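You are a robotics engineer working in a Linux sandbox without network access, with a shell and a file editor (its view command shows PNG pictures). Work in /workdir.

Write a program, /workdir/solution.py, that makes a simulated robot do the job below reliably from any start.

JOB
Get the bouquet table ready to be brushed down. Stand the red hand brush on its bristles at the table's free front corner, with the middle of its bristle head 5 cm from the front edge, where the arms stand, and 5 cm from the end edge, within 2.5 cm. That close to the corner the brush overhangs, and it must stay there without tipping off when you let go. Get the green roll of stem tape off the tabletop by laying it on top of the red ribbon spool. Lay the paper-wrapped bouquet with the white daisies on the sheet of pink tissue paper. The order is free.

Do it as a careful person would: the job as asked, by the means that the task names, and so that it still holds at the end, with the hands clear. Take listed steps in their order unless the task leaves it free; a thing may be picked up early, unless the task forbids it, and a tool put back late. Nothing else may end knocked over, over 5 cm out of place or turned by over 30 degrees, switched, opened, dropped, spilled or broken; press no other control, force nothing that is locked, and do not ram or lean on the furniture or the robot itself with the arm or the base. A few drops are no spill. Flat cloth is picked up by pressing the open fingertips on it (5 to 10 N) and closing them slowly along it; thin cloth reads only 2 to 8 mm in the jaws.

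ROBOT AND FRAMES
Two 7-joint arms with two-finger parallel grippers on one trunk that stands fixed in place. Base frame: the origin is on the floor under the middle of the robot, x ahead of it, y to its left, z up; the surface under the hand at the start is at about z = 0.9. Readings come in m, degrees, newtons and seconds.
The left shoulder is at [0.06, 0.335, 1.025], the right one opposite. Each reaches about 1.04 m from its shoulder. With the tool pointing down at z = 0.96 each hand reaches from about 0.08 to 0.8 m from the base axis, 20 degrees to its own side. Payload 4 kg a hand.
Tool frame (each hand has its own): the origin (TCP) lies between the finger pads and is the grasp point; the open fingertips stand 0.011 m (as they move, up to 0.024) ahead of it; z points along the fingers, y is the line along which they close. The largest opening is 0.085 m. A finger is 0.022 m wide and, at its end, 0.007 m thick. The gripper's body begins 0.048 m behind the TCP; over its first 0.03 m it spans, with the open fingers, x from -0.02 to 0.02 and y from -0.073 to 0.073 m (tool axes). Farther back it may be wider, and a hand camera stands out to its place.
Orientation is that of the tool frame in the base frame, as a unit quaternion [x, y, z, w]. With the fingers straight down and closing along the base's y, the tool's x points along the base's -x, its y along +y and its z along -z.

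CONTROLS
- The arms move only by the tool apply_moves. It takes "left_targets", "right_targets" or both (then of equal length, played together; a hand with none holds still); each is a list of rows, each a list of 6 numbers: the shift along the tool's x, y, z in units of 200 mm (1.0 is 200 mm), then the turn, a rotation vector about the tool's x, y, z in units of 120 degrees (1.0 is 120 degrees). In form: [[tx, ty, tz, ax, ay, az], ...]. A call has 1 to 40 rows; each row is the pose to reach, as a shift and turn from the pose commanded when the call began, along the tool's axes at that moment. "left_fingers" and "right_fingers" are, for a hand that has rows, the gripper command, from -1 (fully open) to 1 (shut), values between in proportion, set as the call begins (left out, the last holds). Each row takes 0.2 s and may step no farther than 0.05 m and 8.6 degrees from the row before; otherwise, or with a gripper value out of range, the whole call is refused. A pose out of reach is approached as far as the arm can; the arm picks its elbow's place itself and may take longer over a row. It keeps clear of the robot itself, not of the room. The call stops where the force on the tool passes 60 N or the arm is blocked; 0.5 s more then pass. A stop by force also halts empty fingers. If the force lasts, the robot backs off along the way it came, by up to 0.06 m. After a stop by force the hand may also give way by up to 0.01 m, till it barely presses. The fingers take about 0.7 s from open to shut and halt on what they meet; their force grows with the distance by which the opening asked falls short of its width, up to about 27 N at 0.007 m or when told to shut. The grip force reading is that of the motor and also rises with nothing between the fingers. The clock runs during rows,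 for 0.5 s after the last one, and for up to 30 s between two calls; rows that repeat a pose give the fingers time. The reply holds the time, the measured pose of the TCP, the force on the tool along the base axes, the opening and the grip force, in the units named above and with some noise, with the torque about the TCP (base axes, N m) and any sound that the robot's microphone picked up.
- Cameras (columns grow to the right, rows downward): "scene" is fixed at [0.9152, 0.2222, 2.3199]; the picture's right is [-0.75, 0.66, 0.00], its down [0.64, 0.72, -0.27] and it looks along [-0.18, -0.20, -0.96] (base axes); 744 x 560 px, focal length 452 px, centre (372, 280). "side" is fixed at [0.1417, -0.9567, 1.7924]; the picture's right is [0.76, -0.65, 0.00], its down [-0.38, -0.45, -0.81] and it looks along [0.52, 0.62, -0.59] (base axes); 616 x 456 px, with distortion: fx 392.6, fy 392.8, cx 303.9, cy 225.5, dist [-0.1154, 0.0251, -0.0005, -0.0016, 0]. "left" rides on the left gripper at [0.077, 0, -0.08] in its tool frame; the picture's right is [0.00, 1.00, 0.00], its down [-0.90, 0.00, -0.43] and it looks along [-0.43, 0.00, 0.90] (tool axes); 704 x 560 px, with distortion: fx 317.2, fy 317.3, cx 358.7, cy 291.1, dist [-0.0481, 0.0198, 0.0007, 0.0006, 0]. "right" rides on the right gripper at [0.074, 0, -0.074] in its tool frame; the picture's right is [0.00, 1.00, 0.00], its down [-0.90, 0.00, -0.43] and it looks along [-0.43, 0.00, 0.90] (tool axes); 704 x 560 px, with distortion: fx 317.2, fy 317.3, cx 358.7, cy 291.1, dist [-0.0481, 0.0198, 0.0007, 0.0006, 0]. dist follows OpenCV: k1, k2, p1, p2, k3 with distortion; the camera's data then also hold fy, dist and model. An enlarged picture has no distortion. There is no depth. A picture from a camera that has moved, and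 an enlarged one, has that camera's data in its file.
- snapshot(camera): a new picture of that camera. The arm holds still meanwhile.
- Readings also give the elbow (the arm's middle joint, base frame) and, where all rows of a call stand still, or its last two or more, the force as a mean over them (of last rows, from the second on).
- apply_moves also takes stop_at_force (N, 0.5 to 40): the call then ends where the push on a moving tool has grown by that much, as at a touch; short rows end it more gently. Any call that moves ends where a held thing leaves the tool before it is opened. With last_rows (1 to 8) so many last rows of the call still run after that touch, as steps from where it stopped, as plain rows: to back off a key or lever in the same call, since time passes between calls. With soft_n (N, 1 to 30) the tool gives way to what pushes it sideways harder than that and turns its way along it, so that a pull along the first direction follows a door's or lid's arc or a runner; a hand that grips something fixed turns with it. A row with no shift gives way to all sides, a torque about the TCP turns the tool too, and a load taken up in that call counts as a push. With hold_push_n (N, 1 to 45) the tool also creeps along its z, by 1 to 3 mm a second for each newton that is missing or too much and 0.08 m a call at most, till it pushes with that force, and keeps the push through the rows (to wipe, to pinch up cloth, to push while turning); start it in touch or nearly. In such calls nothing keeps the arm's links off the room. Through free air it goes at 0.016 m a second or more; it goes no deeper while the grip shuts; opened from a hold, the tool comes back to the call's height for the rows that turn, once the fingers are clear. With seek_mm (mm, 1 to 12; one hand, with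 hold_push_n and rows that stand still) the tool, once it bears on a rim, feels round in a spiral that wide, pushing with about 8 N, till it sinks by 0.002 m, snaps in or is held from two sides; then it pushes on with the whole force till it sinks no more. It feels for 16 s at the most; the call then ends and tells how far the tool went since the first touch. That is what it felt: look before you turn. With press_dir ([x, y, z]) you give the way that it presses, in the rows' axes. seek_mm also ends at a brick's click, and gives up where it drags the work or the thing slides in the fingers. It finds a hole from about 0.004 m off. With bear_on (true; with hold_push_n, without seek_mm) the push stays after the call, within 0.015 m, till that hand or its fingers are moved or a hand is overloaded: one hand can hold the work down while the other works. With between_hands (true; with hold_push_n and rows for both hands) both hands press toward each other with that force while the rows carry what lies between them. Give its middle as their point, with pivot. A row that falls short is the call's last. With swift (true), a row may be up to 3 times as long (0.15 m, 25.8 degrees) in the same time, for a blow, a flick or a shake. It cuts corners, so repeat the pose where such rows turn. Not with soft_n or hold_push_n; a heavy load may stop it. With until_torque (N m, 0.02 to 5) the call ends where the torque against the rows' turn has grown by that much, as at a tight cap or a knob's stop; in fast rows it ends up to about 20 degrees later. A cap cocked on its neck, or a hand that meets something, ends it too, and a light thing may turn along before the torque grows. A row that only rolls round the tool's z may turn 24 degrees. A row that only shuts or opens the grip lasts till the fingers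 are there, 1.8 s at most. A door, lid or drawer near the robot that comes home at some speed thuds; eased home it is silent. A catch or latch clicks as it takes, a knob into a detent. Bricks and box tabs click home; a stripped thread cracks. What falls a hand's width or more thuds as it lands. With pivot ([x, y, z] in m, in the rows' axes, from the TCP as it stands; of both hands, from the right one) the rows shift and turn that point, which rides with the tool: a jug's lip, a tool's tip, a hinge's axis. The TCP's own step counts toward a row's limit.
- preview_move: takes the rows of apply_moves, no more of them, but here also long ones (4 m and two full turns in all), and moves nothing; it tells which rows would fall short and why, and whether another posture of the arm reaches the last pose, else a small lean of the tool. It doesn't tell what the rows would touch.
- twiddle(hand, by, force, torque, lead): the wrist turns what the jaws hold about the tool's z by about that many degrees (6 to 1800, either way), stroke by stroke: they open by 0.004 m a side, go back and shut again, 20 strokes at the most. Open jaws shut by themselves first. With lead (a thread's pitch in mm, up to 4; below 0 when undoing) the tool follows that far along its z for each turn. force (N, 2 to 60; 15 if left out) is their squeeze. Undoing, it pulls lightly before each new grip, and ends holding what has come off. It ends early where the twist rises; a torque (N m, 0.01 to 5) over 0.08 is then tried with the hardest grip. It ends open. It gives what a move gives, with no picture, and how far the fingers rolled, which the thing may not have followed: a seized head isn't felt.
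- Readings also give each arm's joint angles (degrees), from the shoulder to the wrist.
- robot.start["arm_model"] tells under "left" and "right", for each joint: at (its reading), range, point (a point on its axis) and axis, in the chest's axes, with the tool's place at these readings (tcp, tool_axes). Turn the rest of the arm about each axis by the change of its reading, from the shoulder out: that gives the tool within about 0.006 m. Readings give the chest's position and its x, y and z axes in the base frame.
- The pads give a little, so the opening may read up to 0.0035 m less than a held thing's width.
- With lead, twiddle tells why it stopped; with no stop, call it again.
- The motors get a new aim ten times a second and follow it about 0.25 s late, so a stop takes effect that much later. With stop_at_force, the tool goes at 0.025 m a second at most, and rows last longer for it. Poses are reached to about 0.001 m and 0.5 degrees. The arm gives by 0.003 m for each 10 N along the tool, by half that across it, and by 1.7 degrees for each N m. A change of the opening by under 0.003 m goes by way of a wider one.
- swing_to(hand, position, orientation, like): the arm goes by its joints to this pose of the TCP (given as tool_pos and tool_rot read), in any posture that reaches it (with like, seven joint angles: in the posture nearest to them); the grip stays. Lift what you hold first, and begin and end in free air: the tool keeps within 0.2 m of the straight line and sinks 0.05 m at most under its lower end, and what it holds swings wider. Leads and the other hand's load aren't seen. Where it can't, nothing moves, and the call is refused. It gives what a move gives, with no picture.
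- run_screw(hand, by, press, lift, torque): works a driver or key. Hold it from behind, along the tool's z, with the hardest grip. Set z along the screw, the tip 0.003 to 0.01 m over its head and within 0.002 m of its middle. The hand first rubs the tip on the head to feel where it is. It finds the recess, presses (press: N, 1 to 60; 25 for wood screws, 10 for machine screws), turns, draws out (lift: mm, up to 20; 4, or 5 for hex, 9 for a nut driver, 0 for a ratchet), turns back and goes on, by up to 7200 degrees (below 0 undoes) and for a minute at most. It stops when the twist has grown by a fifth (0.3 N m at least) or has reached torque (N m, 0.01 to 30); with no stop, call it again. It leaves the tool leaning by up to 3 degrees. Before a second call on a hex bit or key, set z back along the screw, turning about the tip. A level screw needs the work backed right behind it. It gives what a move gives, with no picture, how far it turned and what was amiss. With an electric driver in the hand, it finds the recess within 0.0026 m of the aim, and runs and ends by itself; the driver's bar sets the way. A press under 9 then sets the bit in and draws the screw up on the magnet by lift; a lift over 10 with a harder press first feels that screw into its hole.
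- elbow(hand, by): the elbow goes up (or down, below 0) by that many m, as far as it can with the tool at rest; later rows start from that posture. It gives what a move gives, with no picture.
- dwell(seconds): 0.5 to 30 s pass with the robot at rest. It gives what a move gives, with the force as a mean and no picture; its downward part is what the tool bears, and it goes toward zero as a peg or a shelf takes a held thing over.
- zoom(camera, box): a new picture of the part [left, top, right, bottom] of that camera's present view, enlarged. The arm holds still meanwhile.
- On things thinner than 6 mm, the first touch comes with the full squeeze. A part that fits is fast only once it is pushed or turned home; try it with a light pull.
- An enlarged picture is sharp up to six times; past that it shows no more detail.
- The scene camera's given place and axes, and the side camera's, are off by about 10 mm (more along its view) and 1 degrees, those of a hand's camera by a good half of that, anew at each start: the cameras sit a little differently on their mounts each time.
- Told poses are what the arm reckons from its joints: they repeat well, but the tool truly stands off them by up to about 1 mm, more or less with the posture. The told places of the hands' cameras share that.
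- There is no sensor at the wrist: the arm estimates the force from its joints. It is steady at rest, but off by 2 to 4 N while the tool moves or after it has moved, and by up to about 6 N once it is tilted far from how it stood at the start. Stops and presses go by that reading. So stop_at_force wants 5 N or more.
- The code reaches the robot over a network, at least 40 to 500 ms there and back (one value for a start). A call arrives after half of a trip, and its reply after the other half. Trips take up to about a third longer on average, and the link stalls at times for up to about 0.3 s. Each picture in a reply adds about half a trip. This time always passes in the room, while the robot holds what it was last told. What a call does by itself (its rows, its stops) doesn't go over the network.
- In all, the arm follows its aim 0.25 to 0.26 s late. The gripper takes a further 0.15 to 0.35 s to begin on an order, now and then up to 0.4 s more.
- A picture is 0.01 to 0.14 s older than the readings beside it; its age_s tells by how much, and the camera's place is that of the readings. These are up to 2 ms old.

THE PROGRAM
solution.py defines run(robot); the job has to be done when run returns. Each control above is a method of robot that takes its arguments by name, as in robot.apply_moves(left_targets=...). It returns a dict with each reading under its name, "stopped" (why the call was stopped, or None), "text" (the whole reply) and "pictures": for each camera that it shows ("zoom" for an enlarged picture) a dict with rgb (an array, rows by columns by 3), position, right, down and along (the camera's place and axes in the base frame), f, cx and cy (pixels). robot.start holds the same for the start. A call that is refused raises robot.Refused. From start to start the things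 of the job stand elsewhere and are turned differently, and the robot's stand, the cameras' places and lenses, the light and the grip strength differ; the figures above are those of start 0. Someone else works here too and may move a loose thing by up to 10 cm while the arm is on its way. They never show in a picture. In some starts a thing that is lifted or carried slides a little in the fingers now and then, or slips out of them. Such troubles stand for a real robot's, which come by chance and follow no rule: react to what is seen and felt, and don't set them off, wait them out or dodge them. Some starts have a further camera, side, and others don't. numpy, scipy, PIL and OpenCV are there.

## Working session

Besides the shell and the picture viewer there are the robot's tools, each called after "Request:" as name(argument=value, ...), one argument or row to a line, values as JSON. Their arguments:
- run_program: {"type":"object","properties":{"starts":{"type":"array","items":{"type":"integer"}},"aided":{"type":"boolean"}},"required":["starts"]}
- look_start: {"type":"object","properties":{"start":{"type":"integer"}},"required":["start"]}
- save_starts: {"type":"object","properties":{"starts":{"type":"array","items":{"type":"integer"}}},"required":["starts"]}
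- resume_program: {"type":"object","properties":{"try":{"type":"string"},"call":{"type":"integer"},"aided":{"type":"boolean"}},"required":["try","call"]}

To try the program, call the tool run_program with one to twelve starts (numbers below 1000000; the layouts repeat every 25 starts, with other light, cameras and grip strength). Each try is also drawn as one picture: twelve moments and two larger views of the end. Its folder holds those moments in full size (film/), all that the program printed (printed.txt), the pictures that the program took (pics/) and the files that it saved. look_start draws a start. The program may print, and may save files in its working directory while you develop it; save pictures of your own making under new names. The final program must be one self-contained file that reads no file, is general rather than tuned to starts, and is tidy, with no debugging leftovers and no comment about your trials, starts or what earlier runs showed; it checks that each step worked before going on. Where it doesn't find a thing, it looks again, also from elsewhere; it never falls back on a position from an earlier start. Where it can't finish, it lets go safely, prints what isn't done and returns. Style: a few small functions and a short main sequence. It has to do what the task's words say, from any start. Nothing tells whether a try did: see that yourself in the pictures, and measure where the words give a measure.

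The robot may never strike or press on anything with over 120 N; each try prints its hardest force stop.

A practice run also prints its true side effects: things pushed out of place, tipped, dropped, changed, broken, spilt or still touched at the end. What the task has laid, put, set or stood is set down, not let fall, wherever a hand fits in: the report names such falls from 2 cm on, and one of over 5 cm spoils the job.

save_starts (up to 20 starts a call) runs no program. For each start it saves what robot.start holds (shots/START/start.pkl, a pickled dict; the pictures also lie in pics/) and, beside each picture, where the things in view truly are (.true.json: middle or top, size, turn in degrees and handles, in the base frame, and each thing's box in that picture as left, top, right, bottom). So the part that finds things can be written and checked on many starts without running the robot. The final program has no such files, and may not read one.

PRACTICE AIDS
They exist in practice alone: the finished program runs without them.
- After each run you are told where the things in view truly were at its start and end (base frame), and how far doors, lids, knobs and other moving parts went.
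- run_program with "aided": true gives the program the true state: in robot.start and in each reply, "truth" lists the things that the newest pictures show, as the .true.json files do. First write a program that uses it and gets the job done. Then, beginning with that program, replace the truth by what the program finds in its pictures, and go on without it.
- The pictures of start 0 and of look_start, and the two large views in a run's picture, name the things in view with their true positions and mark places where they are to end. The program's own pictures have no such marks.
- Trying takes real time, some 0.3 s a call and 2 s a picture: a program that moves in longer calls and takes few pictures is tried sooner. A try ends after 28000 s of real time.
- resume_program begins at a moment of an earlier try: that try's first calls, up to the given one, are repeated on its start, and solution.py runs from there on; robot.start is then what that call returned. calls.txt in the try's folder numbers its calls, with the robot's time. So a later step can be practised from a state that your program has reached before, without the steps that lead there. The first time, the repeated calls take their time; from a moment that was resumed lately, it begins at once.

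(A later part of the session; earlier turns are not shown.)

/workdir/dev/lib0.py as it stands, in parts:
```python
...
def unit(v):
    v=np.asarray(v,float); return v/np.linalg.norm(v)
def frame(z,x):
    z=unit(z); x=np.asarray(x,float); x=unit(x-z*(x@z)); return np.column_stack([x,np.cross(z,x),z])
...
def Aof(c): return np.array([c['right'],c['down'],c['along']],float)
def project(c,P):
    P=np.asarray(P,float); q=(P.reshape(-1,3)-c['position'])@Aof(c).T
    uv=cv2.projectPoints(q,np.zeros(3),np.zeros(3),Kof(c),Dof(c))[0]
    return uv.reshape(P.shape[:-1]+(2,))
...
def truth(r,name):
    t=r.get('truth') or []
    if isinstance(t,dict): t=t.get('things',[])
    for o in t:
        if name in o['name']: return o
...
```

View /workdir/pics/m2.png

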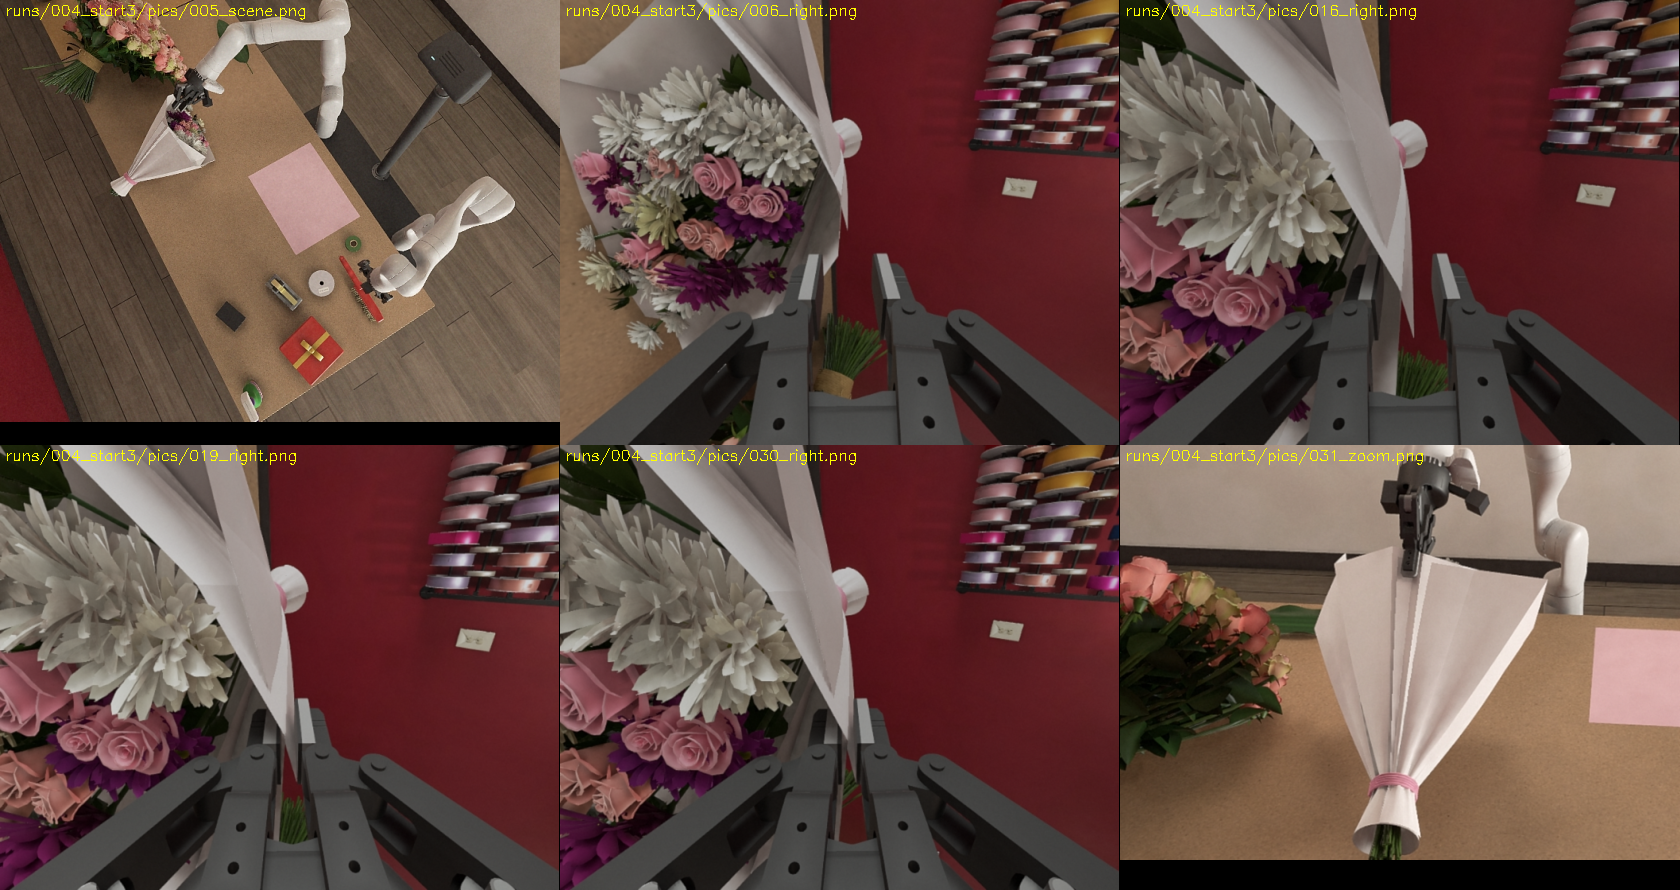

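View /workdir/pics/m.png

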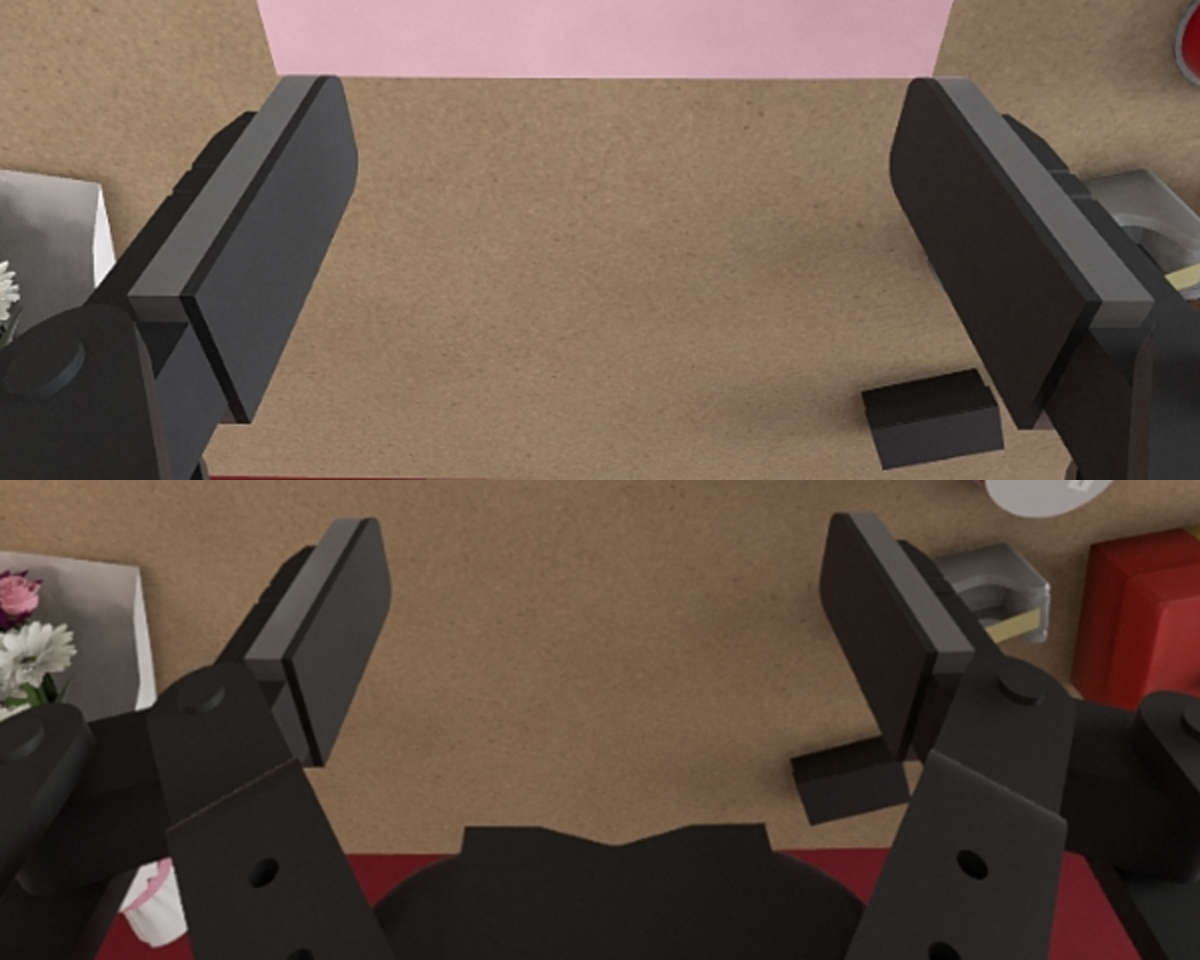

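```bash
cd /workdir; cat > dev/chk.py <<'E'
exec(open('dev/lib0.py').read())
import json
from scipy.optimize import least_squares
from scipy.ndimage import map_coordinates
def adj(c,x):
    c=dict(c); A=Aof(c); c['position']=c['position']+x[:3]; M=Rot.from_rotvec(x[3:6]).as_matrix()
    c['right'],c['down'],c['along']=A@M.T; return c
out={}
for i in range(13):
    s=pickle.load(open(f'shots/{i}/start.pkl','rb'))
    m=s['arm_model']
    L=[round(float(np.linalg.norm(np.array(m[h]['tcp'])-m[h]['point'][6])),4) for h in ('left','right')]
    t=json.load(open(f'shots/{i}/pics/000_scene.true.json'))
    Q=np.array(truth({'truth':t},'tissue')['corners'])
    c=s['pictures']['right']; im=cv2.GaussianBlur(c['rgb'].astype(np.float32),(0,0),0.8)
    F=np.log(im[...,2]+5)
    x=np.zeros(6)
    for rad in (20,8,4):
        obs=[]
        cc=adj(c,x)
        for k in range(4):
            a,b=Q[k],Q[(k+1)%4]
            for u in np.linspace(0.03,0.97,40):
                P=a+u*(b-a); uv=project(cc,P); d=unit(project(cc,P+0.001*(b-a))-uv); n=np.array([-d[1],d[0]])
                if n@(project(cc,Q.mean(0))-uv)<0:n=-n
                if not(rad<uv[0]<704-rad and rad<uv[1]<560-rad): continue
                ts=np.arange(-rad,rad,0.25); pts=uv+ts[:,None]*n
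                v=map_coordinates(im[...,2],pts.T[::-1],order=1); g=v[4:]-v[:-4]; j=g.argmax()
                if v.min()<55: continue
                obs.append((P,pts[j+2],n))
        P,U,N=map(np.array,zip(*obs))
        r=least_squares(lambda x:np.r_[((project(adj(c,x),P)-U)*N).sum(1),x[:3]/0.01,x[3:]/0.02],x,loss='soft_l1',f_scale=0.5); x=r.x
    out[i]=x
    print(i,L,(x[:3]*1000).round(1),np.degrees(x[3:]).round(2),len(P),np.median(abs(r.fun)).round(2),c['cx'],c['cy'],c['dist'],s['right_grip_width'])
pickle.dump(out,open('dev/pnp.pkl','wb'))
E
python3 dev/chk.py
```

```text
0 [0.142, 0.1421] [-7.5  1.7 17.7] [ 0.52  0.32 -0.07] 151 0.23 358.7 291.1 [-0.0481  0.0198  0.0007  0.0006  0.    ] 0.0853
1 [0.1421, 0.1421] [  9.9  -3.  -15.1] [-0.24 -0.26 -0.05] 159 0.21 358.7 291.1 [-0.0481  0.0198  0.0007  0.0006  0.    ] 0.0852
2 [0.1421, 0.1421] [ 2.2  0.1 -5.2] [-0.01  0.14 -0.13] 158 0.23 358.7 291.1 [-0.0481  0.0198  0.0007  0.0006  0.    ] 0.0852
3 [0.142, 0.142] [ 2.7 -0.6  9. ] [ 0.25  0.33 -0.46] 160 0.23 358.7 291.1 [-0.0481  0.0198  0.0007  0.0006  0.    ] 0.0853
4 [0.1421, 0.142] [-1.1 -5.3  4.7] [-0.11 -0.01 -0.16] 104 0.25 358.7 291.1 [-0.0481  0.0198  0.0007  0.0006  0.    ] 0.0852
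5 [0.142, 0.1421] [  9.8   4.3 -12.5] [ 0.2  -0.14  0.3 ] 160 0.21 358.7 291.1 [-0.0481  0.0198  0.0007  0.0006  0.    ] 0.0853
6 [0.142, 0.142] [6.2 4.2 1.7] [ 0.49 -0.66 -0.04] 152 0.23 358.7 291.1 [-0.0481  0.0198  0.0007  0.0006  0.    ] 0.0852
7 [0.142, 0.1421] [4.3 2.6 4.4] [ 0.87 -0.35 -0.45] 100 0.24 358.7 291.1 [-0.0481  0.0198  0.0007  0.0006  0.    ] 0.0852
8 [0.142, 0.142] [-7.5  1.9 -0.6] [ 0.13 -0.01 -0.33] 103 0.24 358.7 291.1 [-0.0481  0.0198  0.0007  0.0006  0.    ] 0.0851
9 [0.1421, 0.142] [-5.8  3.1 19.8] [-0.67  0.05 -0.45] 105 0.06 358.7 291.1 [-0.0481  0.0198  0.0007  0.0006  0.    ] 0.0852
10 [0.1421, 0.1421] [-0.8 -3.9  1.5] [-0.03 -0.18 -0.19] 150 0.21 358.7 291.1 [-0.0481  0.0198  0.0007  0.0006  0.    ] 0.0853
11 [0.1421, 0.142] [-1.1 -1.2  2.4] [ 0.21  0.04 -0.39] 104 0.24 358.7 291.1 [-0.0481  0.0198  0.0007  0.0006  0.    ] 0.0853
12 [0.1421, 0.142] [-2.1 -0.1  0.1] [-0.8  -0.13 -0.16] 160 0.24 358.7 291.1 [-0.0481  0.0198  0.0007  0.0006  0.    ] 0.0851
```

```bash
cd /workdir; cat > dev/fing.py <<'E'
exec(open('dev/lib0.py').read())
def adj(c,x):
    c=dict(c); A=Aof(c); c['position']=c['position']+x[:3]; M=Rot.from_rotvec(x[3:6]).as_matrix()
    c['right'],c['down'],c['along']=A@M.T; return c
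X=pickle.load(open('dev/pnp.pkl','rb'))
L=[]
for i in (0,1,3,6):
    s=pickle.load(open(f'shots/{i}/start.pkl','rb')); c=adj(s['pictures']['right'],X[i])
    p=np.array(s['right_tool_pos']);R=Rot.from_quat(s['right_tool_rot']).as_matrix()
    im=cv2.resize(c['rgb'][...,::-1],None,fx=3,fy=3,interpolation=cv2.INTER_CUBIC)
    for sg in(-1,1):
        P=np.array([[.011,.0501,-.0265],[.011,.0501,.011],[.011,.0426,.011],[-.011,.0426,.011],[-.011,.0426,-.0265],[-.011,.0501,-.0265]])*[1,sg,1]
        uv=project(c,P@R.T+p)*3+1
        cv2.polylines(im,[uv.round().astype(np.int32)],False,(0,255,0),1)
    L.append(np.hstack([im[960:1620,300:800],im[960:1620,1340:1950]]))
cv2.imwrite('pics/m.png',cv2.resize(np.vstack([np.hstack(L[:2]),np.hstack(L[2:])]),None,fx=.7,fy=.7,interpolation=cv2.INTER_AREA))
E
python3 dev/fing.py
```

```text
(no output)
```

View /workdir/pics/m.png

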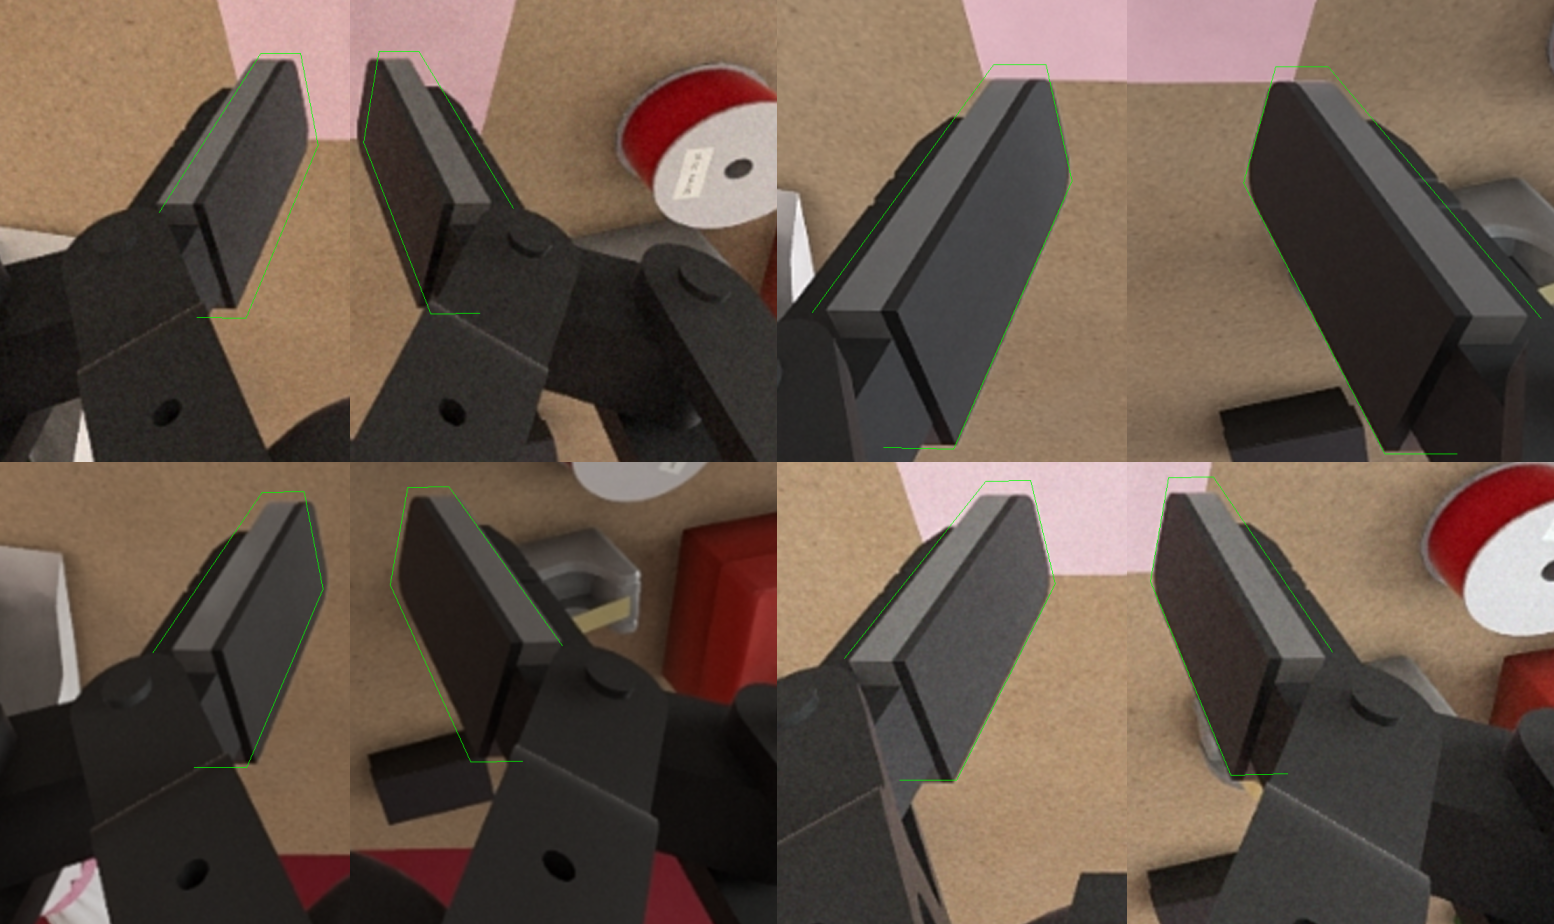

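```bash
cd /workdir; mkdir -p src; cat > src/a_head.py <<'E'
"""Clear the bouquet table: brush to the corner, tape on the spool, bouquet on the tissue."""
from dataclasses import dataclass

import cv2
import numpy as np
from scipy import ndimage
from scipy.optimize import least_squares
from scipy.spatial.transform import Rotation

TABLE_Z = 0.9
UP = np.array([0.0, 0.0, 1.0])
FULL_OPENING = 0.085

# Outline of an open finger pad as the hand camera sees it: line segments in the tool frame.
PAD_OUTLINE = np.array([
    [[0.0110, 0.0501, 0.0015], [0.0110, 0.0501, 0.0065]],
    [[0.0101, 0.0488, 0.0101], [0.0101, 0.0440, 0.0101]],
    [[0.0065, 0.0426, 0.0110], [-0.0065, 0.0426, 0.0110]],
    [[-0.0110, 0.0426, 0.0060], [-0.0110, 0.0426, -0.0090]],
    [[-0.0110, 0.0426, -0.0110], [-0.0110, 0.0426, -0.0245]],
    [[-0.0110, 0.0434, -0.0265], [-0.0110, 0.0446, -0.0265]],
])
E
cat > src/b_cam.py <<'E'


# ---------------------------------------------------------------- geometry

def unit(vector):
    vector = np.asarray(vector, float)
    return vector / np.linalg.norm(vector, axis=-1, keepdims=True)


def heading(degrees):
    """Level unit vector that points the given way."""
    return np.array([np.cos(np.radians(degrees)), np.sin(np.radians(degrees)), 0.0])


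def bearing(vector):
    return float(np.degrees(np.arctan2(vector[1], vector[0])))


def wrapped(degrees):
    return (degrees + 180.0) % 360.0 - 180.0


def turn_about(axis, degrees):
    return Rotation.from_rotvec(unit(axis) * degrees, degrees=True).as_matrix()


def at_height(point, z):
    return np.array([point[0], point[1], z])


def level_distance(a, b):
    return float(np.hypot(a[0] - b[0], a[1] - b[1]))


def grid(*axes):
    """All combinations of the given values, one to a row."""
    return np.stack(np.meshgrid(*axes, indexing="ij"), axis=-1).reshape(-1, len(axes))


def tool_axes(fingers, camera_side):
    """Tool orientation from the way the fingers point and the side the camera is on."""
    z = unit(fingers)
    x = unit(camera_side - z * np.dot(camera_side, z))
    return np.column_stack([x, np.cross(z, x), z])


# ---------------------------------------------------------------- cameras

class View:
    """A picture with its camera model; `mount` is the camera's offset from its told place."""

    def __init__(self, picture, mount=np.zeros(6)):
        told_axes = np.array([picture["right"], picture["down"], picture["along"]], float)
        self.eye = np.asarray(picture["position"], float) + mount[:3] @ told_axes
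        self.axes = Rotation.from_rotvec(mount[3:]).as_matrix() @ told_axes
        self.focal = np.array([picture["f"], picture.get("fy", picture["f"])])
        self.centre = np.array([picture["cx"], picture["cy"]])
        self.distortion = np.array(picture.get("dist", np.zeros(5)), float)
        self.rgb = picture["rgb"]

    def project(self, points):
        """Pixels of points in the base frame; those out of sight land off the picture."""
        local = (np.asarray(points, float) - self.eye) @ self.axes.T
        depth = np.maximum(local[..., 2], 1e-6)
        x, y = np.clip(local[..., 0] / depth, -1.5, 1.5), np.clip(local[..., 1] / depth, -1.5, 1.5)
        k1, k2, p1, p2, k3 = self.distortion
        r2 = x * x + y * y
        radial = 1 + r2 * (k1 + r2 * (k2 + r2 * k3))
        bent = np.stack([x * radial + 2 * p1 * x * y + p2 * (r2 + 2 * x * x),
                         y * radial + 2 * p2 * x * y + p1 * (r2 + 2 * y * y)], axis=-1)
        return bent * self.focal + self.centre


def sample(image, pixels, outside=0.0):
    rows_columns = [pixels[..., 1], pixels[..., 0]]
    return ndimage.map_coordinates(image, rows_columns, order=1, cval=outside)


def pad_outline(position, axes):
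    """Points on the outlines of both open pads, and a short step along the outline from each."""
    segments = np.concatenate([PAD_OUTLINE, PAD_OUTLINE[:, ::-1] * [1, -1, 1]]) @ axes.T + position
    spans = segments[:, 1] - segments[:, 0]
    points = segments[:, :1] + np.linspace(0, 1, 6)[:, None] * spans[:, None]
    return points.reshape(-1, 3), np.repeat(unit(spans) * 1e-4, 6, axis=0)


def fit_mount(picture, position, axes):
    """Where a hand camera truly sits, from the open pads in its picture; and the share that fits."""
    points, steps = pad_outline(position, axes)
    told = View(picture)
    light = cv2.GaussianBlur(told.rgb.max(axis=2).astype(np.float32), (0, 0), 0.8)
    outward = unit(told.project(points + steps) - told.project(points))[:, ::-1] * [-1, 1]

    across = np.arange(-0.015, 0.0151, 0.0012)
    shifts = grid(across, across, np.arange(-0.032, 0.0321, 0.002))
    pixels = told.project(points - (shifts @ told.axes)[:, None])
    inside, outside = sample(light, pixels - 4 * outward), sample(light, pixels + 4 * outward)
    contrast = np.clip(np.log((outside + 10) / (inside + 10)), -0.4, 0.4).sum(axis=1)
    mount = np.r_[shifts[contrast.argmax()], 0.0, 0.0, 0.0]

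    spread = np.array([0.005, 0.005, 0.015, 0.006, 0.006, 0.006])
    for reach in (7, 4):
        scans = View(picture, mount).project(points)[:, None] \
            + np.arange(-reach, reach, 0.25)[:, None] * outward[:, None]
        profile = sample(light, scans)
        edges = scans[np.arange(len(points)), (profile[:, 6:] - profile[:, :-6]).argmax(axis=1) + 3]

        def misfit(trial):
            return ((View(picture, trial).project(points) - edges) * outward).sum(axis=1)

        mount = least_squares(lambda trial: np.r_[misfit(trial), trial / spread], mount,
                              loss="soft_l1", x_scale=spread).x
    return mount, float(np.mean(np.abs(misfit(mount)) < 1.2))
E
cat > dev/util.py <<'E'
import pickle, json, glob, sys, time, os
import numpy as np
np.set_printoptions(precision=4, suppress=True, linewidth=200)
def src(*names):
    return ''.join(open(f).read() for f in sorted(glob.glob('/workdir/src/*.py')) if not names or os.path.basename(f)[0] in names)
def truth(t,name):
    if isinstance(t,dict): t=t.get('things') or t.get('truth') or []
    for o in t:
        if name in o['name']: return o
def start(i):
    s=pickle.load(open(f'/workdir/shots/{i}/start.pkl','rb')); T=[]
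    for f in glob.glob(f'/workdir/shots/{i}/pics/*.true.json'): T+=json.load(open(f))['things']
    return s,T
E
cat > dev/cal.py <<'E'
exec(open('dev/util.py').read()); exec(src('a','b'))
X=pickle.load(open('dev/pnp.pkl','rb'))
def ground(v,uv,z=0.9):
    n=cv2.undistortPoints(uv.reshape(-1,1,2),np.array([[v.focal[0],0,v.centre[0]],[0,v.focal[1],v.centre[1]],[0,0,1]]),v.distortion).reshape(-1,2)
    d=np.c_[n,np.ones(len(n))]@v.axes; return v.eye+d*((z-v.eye[2])/d[:,2:])
E=[];D=[]
for i in range(13):
    s,T=start(i); o=[]
    for h in('left','right'):
        t=time.time()
        m,q=fit_mount(s['pictures'][h],np.array(s[h+'_tool_pos']),Rotation.from_quat(s[h+'_tool_rot']).as_matrix()); o.append(round(q,2))
    v=View(s['pictures']['right'],m); w=View(s['pictures']['right']); w.eye=w.eye+X[i][:3]; w.axes=w.axes@Rotation.from_rotvec(X[i][3:]).as_matrix().T
    uv=np.array([[352,200.],[100,100],[600,100]])
    e=(ground(v,uv)-ground(w,uv))[:,:2]*1000; E.append(e.ravel())
    d=np.r_[(v.eye-w.eye)*1000,Rotation.from_matrix(v.axes@w.axes.T).as_rotvec(degrees=True)]; D.append(d)
    print(i,o,(m[:3]*1000).round(1),np.degrees(m[3:]).round(2),'|',d.round(1),e.ravel().round(1),round(time.time()-t,2))
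print(np.mean(E,0).round(1),np.std(E,0).round(1),np.mean(D,0).round(2),np.std(D,0).round(2))
E
python3 dev/cal.py
```

```text
0 [0.9, 0.92] [  3.3   6.3 -22.1] [-2.9  -0.42 -0.16] | [ 3.7  1.7  5.  -2.6  0.   0.1] [-11.2   1.3 -12.2  -4.2 -13.1   5.8] 0.21
1 [0.9, 0.83] [-3.   5.8 15.5] [-2.3   0.27  0.12] | [ 2.  -0.1  3.5 -2.6  0.   0.1] [-11.7  -0.4 -12.5  -4.5 -12.7   3. ] 0.2
2 [0.88, 0.9] [1.  1.6 4.3] [-1.92  0.81 -0.15] | [ 1.1  0.9  2.  -1.8  0.7 -0. ] [ -8.8  -3.1 -11.1  -7.   -7.7  -2. ] 0.2
3 [0.81, 0.94] [-2.  11.4 -9.3] [-3.1  -0.1  -0.55] | [ 3.6 -1.4  4.3 -2.8 -0.1 -0. ] [-16.3  -0.8 -17.4  -5.6 -17.6   4.3] 0.19
4 [0.75, 0.64] [-6.5  8.8 -8.2] [-4.24  0.05 -0.14] | [ 5.5 -1.2  6.4 -4.3 -0.1 -0. ] [-18.9  -0.5 -20.7  -7.4 -20.8   6.6] 0.19
5 [0.78, 0.78] [ 3.6  8.6 12.9] [-3.32 -0.24  0.16] | [ 3.5 -0.7  4.6 -3.5  0.1 -0. ] [-16.8  -1.1 -18.3  -6.6 -17.9   3.8] 0.2
6 [0.88, 0.96] [ 4.7  9.8 -0.1] [-1.77 -0.21 -0.12] | [ 2.6  0.5  2.6 -2.4  0.2  0.1] [-11.1  -0.9 -11.7  -4.7 -11.7   1.3] 0.18
7 [0.79, 0.79] [ 3.9  7.6 -3. ] [-1.25  0.04 -0.62] | [ 1.3  1.3  1.6 -1.6  0.6  0.2] [-7.9 -2.5 -9.1 -6.  -7.5 -2.2] 0.18
8 [0.69, 0.69] [ 1.2 -3.8 -5.3] [-1.89  0.   -0.27] | [ 1.7 -0.7  3.7 -1.9 -0.   0.1] [ -8.7  -0.7  -9.4  -4.5 -10.    2.5] 0.2
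9 [0.79, 0.88] [  1.   10.3 -23.7] [-3.6   0.14  0.08] | [ 4.9 -2.1  6.  -3.5 -0.6  0.2] [-15.8   1.2 -15.3  -4.4 -19.5   7.9] 0.18
10 [0.9, 0.9] [-3.4  5.6 -4.6] [-3.26  0.17 -0.08] | [ 4.   0.5  5.1 -3.4  0.1  0.1] [-15.5   0.  -16.8  -5.9 -17.    5. ] 0.19
11 [0.79, 0.71] [-0.5  6.5 -5.5] [-3.62 -0.16 -0.32] | [ 4.6  0.7  5.3 -3.6 -0.1  0.1] [-15.7   1.2 -16.5  -4.8 -18.    6.8] 0.18
12 [0.65, 0.85] [-2.9  5.6 -5. ] [-4.09  0.03  0.29] | [ 5.  -2.8  6.8 -4.2 -0.8  0.1] [-22.1   1.7 -21.9  -4.6 -26.2  10.1] 0.17
[-13.9  -0.3 -14.8  -5.4 -15.3   4.1] [4.1 1.4 4.  1.1 5.3 3.5] [ 3.35 -0.26  4.38 -2.93  0.01  0.07] [1.41 1.29 1.57 0.85 0.4  0.08]
```

```bash
cd /workdir; cat > dev/cal2.py <<'E'
exec(open('dev/util.py').read()); exec(src('a','b'))
X=pickle.load(open('dev/pnp.pkl','rb'))
base=PAD_OUTLINE.copy()
dirs=np.array([[0,1,0],[.707,0,.707],[0,1,0],[0,1,0],[0,1,0],[.707,0,.707]])
obs=[]
for i in range(13):
    s,T=start(i);h='right';pic=s['pictures'][h];p=np.array(s[h+'_tool_pos']);R=Rotation.from_quat(s[h+'_tool_rot']).as_matrix()
    m,q=fit_mount(pic,p,R); v=View(pic,m); P,st=pad_outline(p,R)
    light = cv2.GaussianBlur(v.rgb.max(axis=2).astype(np.float32), (0, 0), 0.8)
    n=unit(v.project(P+st)-v.project(P))[:,::-1]*[-1,1]
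    sc=v.project(P)[:,None]+np.arange(-4,4,.25)[:,None]*n[:,None]; pr=sample(light,sc)
    e=sc[np.arange(len(P)),(pr[:,6:]-pr[:,:-6]).argmax(1)+3]
    obs.append((pic,p,R,e,n))
def f(x):
    global PAD_OUTLINE
    PAD_OUTLINE=base+(x[:6,None]*dirs)[:,None]
    r=[]
    for i,(pic,p,R,e,n) in enumerate(obs):
        d=x[6+3*i:9+3*i]
        w=View(pic); w.eye=w.eye+X[i][:3]+d; w.axes=w.axes@Rotation.from_rotvec(X[i][3:]).as_matrix().T
        r+= [((w.project(pad_outline(p,R)[0])-e)*n).sum(1),d/0.001]
    r.append(x[6:].reshape(-1,3).mean(0)/0.00002)
    return np.concatenate(r)
r=least_squares(f,np.zeros(45),loss='soft_l1',x_scale=0.001); print(r.x[:6]*1000,r.x[6:].reshape(-1,3).std(0),np.median(abs(r.fun))); f(r.x); print(PAD_OUTLINE.round(5).tolist())
E
python3 dev/cal2.py
```

```text
[-1.084  -0.8376 -0.1659 -0.0502  0.0023  0.4097] [0.0002 0.0008 0.0005] 0.23053433492980913
[[[0.011, 0.04902, 0.0015], [0.011, 0.04902, 0.0065]], [[0.00951, 0.0488, 0.00951], [0.00951, 0.044, 0.00951]], [[0.0065, 0.04243, 0.011], [-0.0065, 0.04243, 0.011]], [[-0.011, 0.04255, 0.006], [-0.011, 0.04255, -0.009]], [[-0.011, 0.0426, -0.011], [-0.011, 0.0426, -0.0245]], [[-0.01071, 0.0434, -0.02621], [-0.01071, 0.0446, -0.02621]]]
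```

```bash
cd /workdir; python3 - <<'E'
import re
s=open('src/a_head.py').read()
i=s.index('PAD_OUTLINE = ')
s=s[:i]+'''PAD_OUTLINE = np.array([
    [[0.0110, 0.0490, 0.0015], [0.0110, 0.0490, 0.0065]],
    [[0.0095, 0.0480, 0.0095], [0.0095, 0.0440, 0.0095]],
    [[0.0065, 0.0425, 0.0110], [-0.0065, 0.0425, 0.0110]],
    [[-0.0110, 0.0426, 0.0060], [-0.0110, 0.0426, -0.0090]],
    [[-0.0110, 0.0426, -0.0110], [-0.0110, 0.0426, -0.0245]],
    [[-0.0107, 0.0434, -0.0262], [-0.0107, 0.0446, -0.0262]],
])
'''
open('src/a_head.py','w').write(s)
s=open('src/b_cam.py').read()
s=s.replace("0.015, 0.006, 0.006, 0.006","0.015, 0.003, 0.003, 0.006")
open('src/b_cam.py','w').write(s)
E
python3 dev/cal.py
```

```text
0 [1.0, 0.96] [  4.1   0.9 -19.5] [ 0.01 -0.12 -0.27] | [-0.1  2.4  0.3  0.3  0.3  0. ] [ 1.9  0.5  1.2 -0.1  2.5 -0. ] 0.2
1 [0.99, 0.99] [-3.6  2.6 17.8] [0.09 0.04 0.28] | [ 0.2 -0.6  0.1 -0.2 -0.2  0.2] [-0.8  0.1  0.3 -0.2 -1.8  0. ] 0.2
2 [1.0, 0.94] [-1.3 -0.9  5.7] [-0.02 -0.35 -0.15] | [-0.5 -1.4 -0.3  0.1 -0.4 -0. ] [ 0.1  1.   1.   2.1 -0.5  1.5] 0.2
3 [0.9, 0.96] [-1.8  5.9 -6.9] [ 0.   -0.05 -0.57] | [-0.3 -1.2 -0.3  0.3 -0.  -0. ] [ 2.  -1.   1.9 -0.4  2.2 -1.2] 0.2
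4 [0.93, 0.85] [-6.5  1.  -5.4] [-0.12  0.03  0.17] | [-0.4 -1.2  0.6 -0.1 -0.1  0.3] [-1.  -0.9  0.  -1.8 -2.4 -0.9] 0.19
5 [0.93, 0.96] [ 4.   3.9 15.5] [-0.   -0.06  0.11] | [ 0.4 -0.3  0.2 -0.1  0.3 -0.1] [-0.4 -1.6 -1.3 -2.2  0.3 -1.7] 0.26
6 [0.99, 1.0] [5.1 6.7 1.9] [ 0.26 -0.03 -0.19] | [ 0.6  0.9 -0.6 -0.4  0.4  0.1] [-1.8 -1.4 -2.2 -2.1 -1.  -2.5] 0.19
7 [0.85, 0.81] [ 4.   5.2 -1.7] [ 0.19  0.04 -0.6 ] | [-0.3  1.4 -0.6 -0.2  0.6  0.2] [-1.4 -2.4 -1.9 -3.7 -0.5 -4.4] 0.19
8 [0.83, 0.85] [ 0.9 -7.3 -3.6] [-0.04 -0.16 -0.04] | [-0.7 -1.   0.7 -0.  -0.2  0.3] [-0.8 -0.4  0.4 -1.4 -2.5 -0.4] 0.2
9 [0.85, 0.97] [  0.8   3.4 -20.9] [-0.03  0.09  0.1 ] | [-0.1 -2.3  0.5  0.  -0.7  0.2] [ 0.2  1.4  2.4  2.  -2.2  2.3] 0.19
10 [1.0, 1.0] [-3.6  0.1 -1.7] [ 0.01  0.07 -0.05] | [ 0.2  0.3  0.  -0.2 -0.   0.1] [-0.7  0.4 -0.3  0.1 -1.2  0.3] 0.19
11 [0.74, 0.83] [-0.4  0.2 -2.6] [-0.05 -0.12 -0.23] | [ 0.1  0.8  0.  -0.  -0.1  0.2] [ 0.1  1.   1.   0.6 -0.8  0.6] 0.2
12 [0.86, 0.92] [-2.8 -1.5 -1.6] [-0.04  0.06  0.35] | [ 0.2 -2.7  0.6 -0.2 -0.7  0.2] [-0.8  1.6  1.4  2.3 -3.2  2.9] 0.18
[-0.3 -0.1  0.3 -0.4 -0.9 -0.3] [1.1 1.2 1.4 1.8 1.7 1.9] [-0.06 -0.38  0.09 -0.05 -0.07  0.12] [0.37 1.42 0.43 0.2  0.39 0.12]
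```

```bash
cd /workdir; cat > dev/ik.py <<'E'
exec(open('dev/util.py').read()); exec(src('a','b'))
M=start(0)[0]['arm_model']
def fk(h,q,full=False):
    m=M[h]; R=np.eye(3); t=np.zeros(3); pts=[]
    for j in range(7):
        p=np.array(m['point'][j]); pts.append(R@p+t+[0,0,1.025]); Q=turn_about(m['axis'][j],q[j]-m['at'][j])
        t=t+R@(p-Q@p); R=R@Q
    o=(R@m['tcp']+t+[0,0,1.025],R@np.array(m['tool_axes']).T)
    return o+(np.array(pts),) if full else o
def ik(h,p,R,q0,w3=1e-4):
    rg=np.array(M[h]['range'])
    def f(q):
        a,B=fk(h,q); return np.r_[a-p,0.3*Rotation.from_matrix(B@R.T).as_rotvec(),w3*q[2]*0.1,1e-6*(q-q0)]
    r=least_squares(f,np.clip(q0,rg[:,0]+1,rg[:,1]-1),bounds=rg.T); return r.x,np.linalg.norm(r.fun[:6])
if __name__=='__main__':
    np.set_printoptions(precision=0)
    def show(tag,h,p,R,q):
        q,e=ik(h,np.array(p),R,np.array(q,float)); print(tag,np.round(np.array(p)*100),q,round(e,3),np.round(fk(h,q,1)[2][3]*100)); return q
    for fx,ty in((0.16,-0.15),(0.16,0.05),(0.31,0)):
        q=[0,10,0,80,0,40,-90]
        a=np.array([fx+0.57,ty-0.447,1.17]); b=np.array([fx+0.2,ty-0.06,1.17])
        for s,th in((0,0),(.25,20),(.5,55),(.75,90),(1,90)):
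            z=heading(th)*.81-UP*.588; q=show('R','right',a+s*(b-a),tool_axes(z,heading(th-90)),q)
    for p in([.2,.33,.92],[.22,.28,.92],[.21,.5,.97],[.21,.4,.97],[.67,.34,.96],[.42,.4,1.3]):
        for yaw in(0,90,-90): show(f'L{yaw}','left',p,tool_axes(-UP+(p[2]>1.2)*heading(0)*.2,heading(yaw)),[0,10,0,80,0,80,0])
E
python3 dev/ik.py
```

```text
R [ 73. -60. 117.] [-33.  26.  -0.  73. -43.  40. -34.] 0.0 [ 21. -44. 140.]
R [ 64. -50. 117.] [-37.  17.  -0.  87. -56.  55.  -8.] 0.0 [ 15. -41. 143.]
R [ 54. -40. 117.] [-39.  19.  -0.  85. -54.  86.  13.] 0.0 [ 16. -42. 142.]
R [ 45. -31. 117.] [-30.  20.  -0.  82. -47. 106.  29.] 0.0 [ 18. -41. 142.]
R [ 36. -21. 117.] [-24.   4.  -0. 104. -48.  98.  28.] 0.0 [  8. -35. 144.]
R [ 73. -40. 117.] [ -9.  17.  -0.  88. -19.  23. -67.] 0.0 [ 18. -35. 143.]
R [ 64. -30. 117.] [-10.   6.  -0. 101. -48.  32. -28.] 0.0 [ 10. -34. 144.]
R [ 54. -20. 117.] [-13.   7.  -0. 100. -58.  63.   2.] 0.0 [ 11. -35. 144.]
R [ 45. -11. 117.] [ -4.  12.  -0.  93. -54.  84.  15.] 0.0 [ 15. -34. 144.]
R [ 36.  -1. 117.] [ 13.   1.  -0. 106. -57.  70.   7.] 0.0 [  7. -33. 145.]
R [ 88. -45. 117.] [-12.  39.  -0.  50. -15.  38. -71.] 0.0 [ 32. -39. 135.]
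R [ 79. -35. 117.] [-13.  27.  -0.  71. -42.  40. -35.] 0.0 [ 25. -38. 140.]
R [ 70. -25. 117.] [-15.  28.  -0.  70. -54.  69.  -5.] 0.0 [ 25. -39. 140.]
R [ 60. -16. 117.] [ -8.  34.  -0.  60. -53.  94.   8.] 0.0 [ 29. -37. 137.]
R [ 51.  -6. 117.] [  2.  20.  -0.  83. -55.  81.   9.] 0.0 [ 20. -33. 142.]
L0 [20. 33. 92.] [ -90.   34. -123.  143.   32.   61.  -55.] 0.0 [  4.  56. 138.]
L90 [20. 33. 92.] [ -1. -14.  -0. 144.  -0.  49. -89.] 0.0 [ -4.  33. 143.]
L-90 [20. 33. 92.] [  0. -14.   0. 144.   0.  49.  90.] 0.0 [ -4.  34. 143.]
L0 [22. 28. 92.] [ 17.  -9.  -0. 141.  -0.  48. -17.] 0.0 [ -0.  35. 144.]
L90 [22. 28. 92.] [ -73.   28. -114.  140.   30.   56. -152.] 0.0 [ 10.  52. 140.]
L-90 [22. 28. 92.] [ 17.  -9.   0. 141.  -0.  48.  73.] 0.0 [ -0.  35. 144.]
L0 [21. 50. 97.] [-48.  -6.   1. 127.   0.  58.  49.] 0.0 [  3.  30. 144.]
L90 [21. 50. 97.] [-48.  -6.   0. 127.   0.  58. -41.] 0.0 [  3.  30. 144.]
L-90 [21. 50. 97.] [-48.  -6.   1. 127.   0.  58. 139.] 0.0 [  3.  30. 144.]
L0 [21. 40. 97.] [-25. -15.   0. 134.   0.  61.  25.] 0.0 [ -4.  29. 143.]
L90 [21. 40. 97.] [-26. -15.  -0. 134.  -0.  61. -64.] 0.0 [ -4.  29. 143.]
L-90 [21. 40. 97.] [-24. -15.   1. 134.   0.  61. 115.] 0.0 [ -4.  29. 143.]
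L0 [67. 34. 96.] [-1. 45.  0. 54. -0. 81.  1.] 0.0 [ 36.  34. 132.]
L90 [67. 34. 96.] [ -1.  45.   0.  54.  -0.  81. -89.] 0.0 [ 36.  34. 132.]
L-90 [67. 34. 96.] [-1. 45. -0. 54.  0. 81. 91.] 0.0 [ 36.  34. 132.]
L0 [ 42.  40. 130.] [-13.   5.   0.  55.  -3. 109.  12.] 0.0 [  9.  34. 144.]
L90 [ 42.  40. 130.] [-13.   5.   0.  55.  -3. 109. -78.] 0.0 [  9.  34. 144.]
L-90 [ 42.  40. 130.] [-13.   5.   0.  55.  -3. 109. 102.] 0.0 [  9.  34. 144.]
```

```bash
cd /workdir; cat > src/e_arm.py <<'E'


# ---------------------------------------------------------------- arms

class Trouble(Exception):
    """A step did not go as planned."""


class Arm:
    """One arm with its gripper and hand camera, driven in the base frame."""

    def __init__(self, robot, side):
        self.robot, self.side = robot, side
        self.reading = robot.start
        self.mount, self.mount_fit = np.zeros(6), 0.0
        picture = robot.start["pictures"][side]
        told = View(picture)
        self.camera_offset = self.axes.T @ (told.eye - self.position)
        self.calibrate(picture)

    @property
    def position(self):
        return np.array(self.reading[f"{self.side}_tool_pos"], float)

    @property
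    def axes(self):
        return Rotation.from_quat(self.reading[f"{self.side}_tool_rot"]).as_matrix()

    @property
    def width(self):
        return self.reading[f"{self.side}_grip_width"]

    def calibrate(self, picture):
        if self.mount_fit < 0.85 and self.width > FULL_OPENING - 0.001:
            mount, fit = fit_mount(picture, self.position, self.axes)
            if fit > max(self.mount_fit, 0.5):
                self.mount, self.mount_fit = mount, fit

    def look(self):
        picture = self.robot.snapshot(camera=self.side)["pictures"][self.side]
        self.calibrate(picture)
        return View(picture, self.mount)

    def rows(self, poses):
        """Poses in the base frame as rows of apply_moves."""
        here, axes = self.position, self.axes
        return [np.r_[axes.T @ (position - here) / 0.2,
                      Rotation.from_matrix(axes.T @ turned).as_rotvec(degrees=True) / 120].tolist()
                for position, turned in poses]

    def follow(self, poses, **options):
        """Play the poses one to a row; False where the robot stopped short of the end."""
        for first in range(0, len(poses), 40):
            options[f"{self.side}_targets"] = self.rows(poses[first:first + 40])
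            self.reading = self.robot.apply_moves(**options)
            if self.reading["stopped"]:
                return False
        return True

    def move(self, position, axes=None, speed=0.15, **options):
        """Go in a straight line, easing in and out; False where the robot stopped on the way."""
        here, start = self.position, self.axes
        turn = Rotation.from_matrix(start.T @ (start if axes is None else axes)).as_rotvec()
        count = int(max(np.linalg.norm(position - here) / (0.2 * speed),
                        np.degrees(np.linalg.norm(turn)) / 5.4)) + 1
        return self.follow([(here + s * (position - here), start @ Rotation.from_rotvec(s * turn).as_matrix())
                            for s in eased(count)], **options)

    def swing(self, position, axes):
        """Go through free air to a pose, in a posture with the elbow up and the wrist mid-range."""
        self.reading = self.robot.swing_to(hand=self.side, position=position.tolist(), like=EASY_POSTURE,
                                           orientation=Rotation.from_matrix(axes).as_quat().tolist())

    def set_opening(self, width):
        order = {f"{self.side}_targets": [[0.0] * 6] * 2,
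                 f"{self.side}_fingers": float(1 - 2 * width / FULL_OPENING)}
        self.reading = self.robot.apply_moves(**order)

    def viewpoint(self, eye, target):
        """Tool pose that has the camera at `eye`, with `target` amid the clear part of its picture."""
        axes = tool_axes(target - eye, at_height(target - eye, 0.0))
        axes = turn_about(axes[:, 1], 9) @ axes
        return eye - axes @ self.camera_offset, axes


def eased(count):
    s = np.arange(1, count + 1) / count
    return s * s * (3 - 2 * s)
E
echo 'EASY_POSTURE = [0, 10, 0, 70, 0, 90, 0]' >> src/a_head.py
cat > dev/spy.py <<'E'


import pickle as _pk
class Spy:
    def __init__(s,r):
        s.r=r; s.start=r.start; s.Refused=r.Refused; s.n=0; s.last=r.start; s.truth={}; s.log=open('log.txt','w'); s.note(r.start)
        _pk.dump(dict(r.start),open('start.pkl','wb'))
    def p(s,*a): print(*a,file=s.log,flush=True)
    def note(s,o):
        for t in o.get('truth') or []:
            old=s.truth.get(t['name']); s.truth[t['name']]=t
            if old and (np.linalg.norm(np.subtract(old['centre'],t['centre']))>0.0015 or abs(old.get('tilt',0)-t.get('tilt',0))>0):
                s.p('      >',t['name'][-12:],t['centre'],t.get('yaw'),t.get('tilt'),t.get('foot_top_z',[0])[0])
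    def __getattr__(s,name):
        f=getattr(s.r,name)
        def g(**kw):
            try: o=f(**kw)
            except s.r.Refused as e:
                s.p('REFUSED',name,e); raise
            s.n+=1
            if name=='preview_move': s.p(s.n,name,o['text'][:300].replace('\n',' | ')); return o
            if name in('snapshot','zoom'):
                s.p(s.n,name,kw['camera']); s.note(o)
                _pk.dump(dict(pictures=o['pictures'],truth=list(s.truth.values()),reading={k:v for k,v in s.last.items() if k!='pictures'}),open(f'p{s.n:03d}_{kw["camera"]}.pkl','wb')); return o
            h=kw.get('hand') or ('left' if 'left_targets' in kw else 'right'); s.last=o
            s.p(s.n,name[:5],h[0],o['time_s'],o[h+'_tool_pos'],'F',o[h+'_wrist_force'],'w',o[h+'_grip_width'],'q',[round(q) for q in o[h+'_joint angles']],(o['stopped'] or '')[:110],*[f'{k[:30]}: {str(v)[:100]}' for k,v in o.items() if k not in s.start and 'joints allow' not in k and k!='truth'])
            s.note(o)
            return o
        return g
_run=run
def run(robot):
    global SPY
    SPY=Spy(robot)
    _run(SPY)
E
cat > dev/e3.py <<'E'
def run(robot):
    L,R=Arm(robot,'left'),Arm(robot,'right')
    def T(n): return [t for k,t in robot.truth.items() if n in k][0]
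    def C(n): return np.array(T(n)['centre'])
    def survey():
        L.move(*L.viewpoint(np.array([.37,.42,1.42]),np.array([.40,.42,.9]))); L.look()
    L.swing(*L.viewpoint(np.array([.37,.42,1.42]),np.array([.40,.42,.9]))); L.look()
    corner=C('table')+[-.425,.914,.45]
    robot.preview_move(left_targets=L.rows([(np.array([.15,.33,.92]),tool_axes(-UP,heading(0)))]))
    robot.preview_move(left_targets=L.rows([(np.array([.35,.33,.92]),tool_axes(-UP,heading(0)))]))
    for k in range(3):
        d=heading(T('brush')['yaw']); g=at_height(C('brush')+0.025*d,0.97); A=tool_axes(-UP,d)
        L.move(g+0.13*UP,A); L.look()
        d=heading(T('brush')['yaw']); g=at_height(C('brush')+0.025*d,0.97); A=tool_axes(-UP,d)
        L.set_opening(0.06)
        L.move(g+0.045*UP,A); L.look()
        d=heading(T('brush')['yaw']); g=at_height(C('brush')+0.025*d,0.97); A=tool_axes(-UP,d)
        L.move(g+0.045*UP,A)
        L.move(g,A,speed=0.025,stop_at_force=8); L.set_opening(0)
        L.move(g+0.02*UP,A,speed=.03)
        d=heading(110); A=tool_axes(-UP,d); goal=at_height(corner+[.05,-.05,0]-0.042*d,0.97)
        ok=L.move(goal+0.02*UP,A,speed=0.07); L.look()
        if ok: L.move(goal-0.005*UP,A,speed=0.012,stop_at_force=7)
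        L.set_opening(0.06); L.move(L.position+0.13*UP); L.set_opening(.085); L.look()
        survey()
        if ok: break
    for k in range(3):
        A=tool_axes(-UP,heading(0))
        L.move(at_height(C('stem tape'),1.02),A); L.look()
        L.move(at_height(C('stem tape'),0.95),A,speed=.08); L.look()
        L.move(at_height(C('stem tape'),0.92),A,speed=0.025,stop_at_force=8); L.set_opening(0)
        ok=L.move(at_height(L.position,1.01),A,speed=.08) and L.width>.05
        ok=ok and L.move(at_height(C('spool'),1.01)-0.06*A[:,0],A,speed=.1); L.look()
        ok=ok and L.move(at_height(C('spool'),.975),A,speed=.08); L.look()
        ok and L.move(at_height(C('spool'),.955),A,speed=0.012,stop_at_force=7)
        L.set_opening(.085); L.move(L.position+0.1*UP); L.look()
        survey()
        if ok: break
    R.swing(*R.viewpoint(np.array([.45,-.45,1.45]),np.array([.8,-.48,1.0]))); R.look()
    def G(c,th,back=0,up=0):
        z=heading(th)*.809-UP*.588
        return at_height(c,.9)+turn_about(UP,th)@[-0.0954,0.0122,0.2484]-back*z+up*UP,tool_axes(z,heading(th-90))
    def B(): return C('daisy'),T('daisy')['yaw']+90
    for k in range(3):
        R.set_opening(0.028)
        R.move(*G(*B(),0.14)); R.look()
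        R.move(*G(*B(),0.07)); R.look()
        c,th=B()
        R.move(*G(c,th),speed=0.025,stop_at_force=8); R.set_opening(0); R.look()
        ok=R.move(*G(c,th,0,0.025),speed=0.03)
        goal=C('tissue')+[0,0.035,0]
        ok=ok and R.follow([G(c+s*(goal-c),th+(90-th)*np.clip((s-.15)/.6,0,1),0,0.025) for s in eased(40)]); R.look()
        if k==0:
            L.move(*L.viewpoint(np.array([.40,.30,1.42]),C('tissue'))); L.look()
        ok and R.move(*G(goal,90,0,-0.008),speed=0.012,stop_at_force=7)
        R.set_opening(0.028); R.look()
        R.move(R.position-0.14*R.axes[:,2],speed=0.06); R.look()
        if ok: break
    L.look()
    R.move(R.position+0.08*UP)
    R.move(*R.viewpoint(np.array([.35,-.4,1.48]),C('tissue')+[0,0,.1])); R.look()
E
cat > dev/build.sh <<'E'
#!/bin/bash
# usage: build.sh files...   (solution.py = concatenation)
cd /workdir; cat "$@" > solution.py; python3 -m py_compile solution.py; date
E
chmod +x dev/build.sh; dev/build.sh src/a_head.py src/b_cam.py src/e_arm.py dev/e3.py dev/spy.py
```

```text
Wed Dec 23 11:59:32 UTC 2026
```

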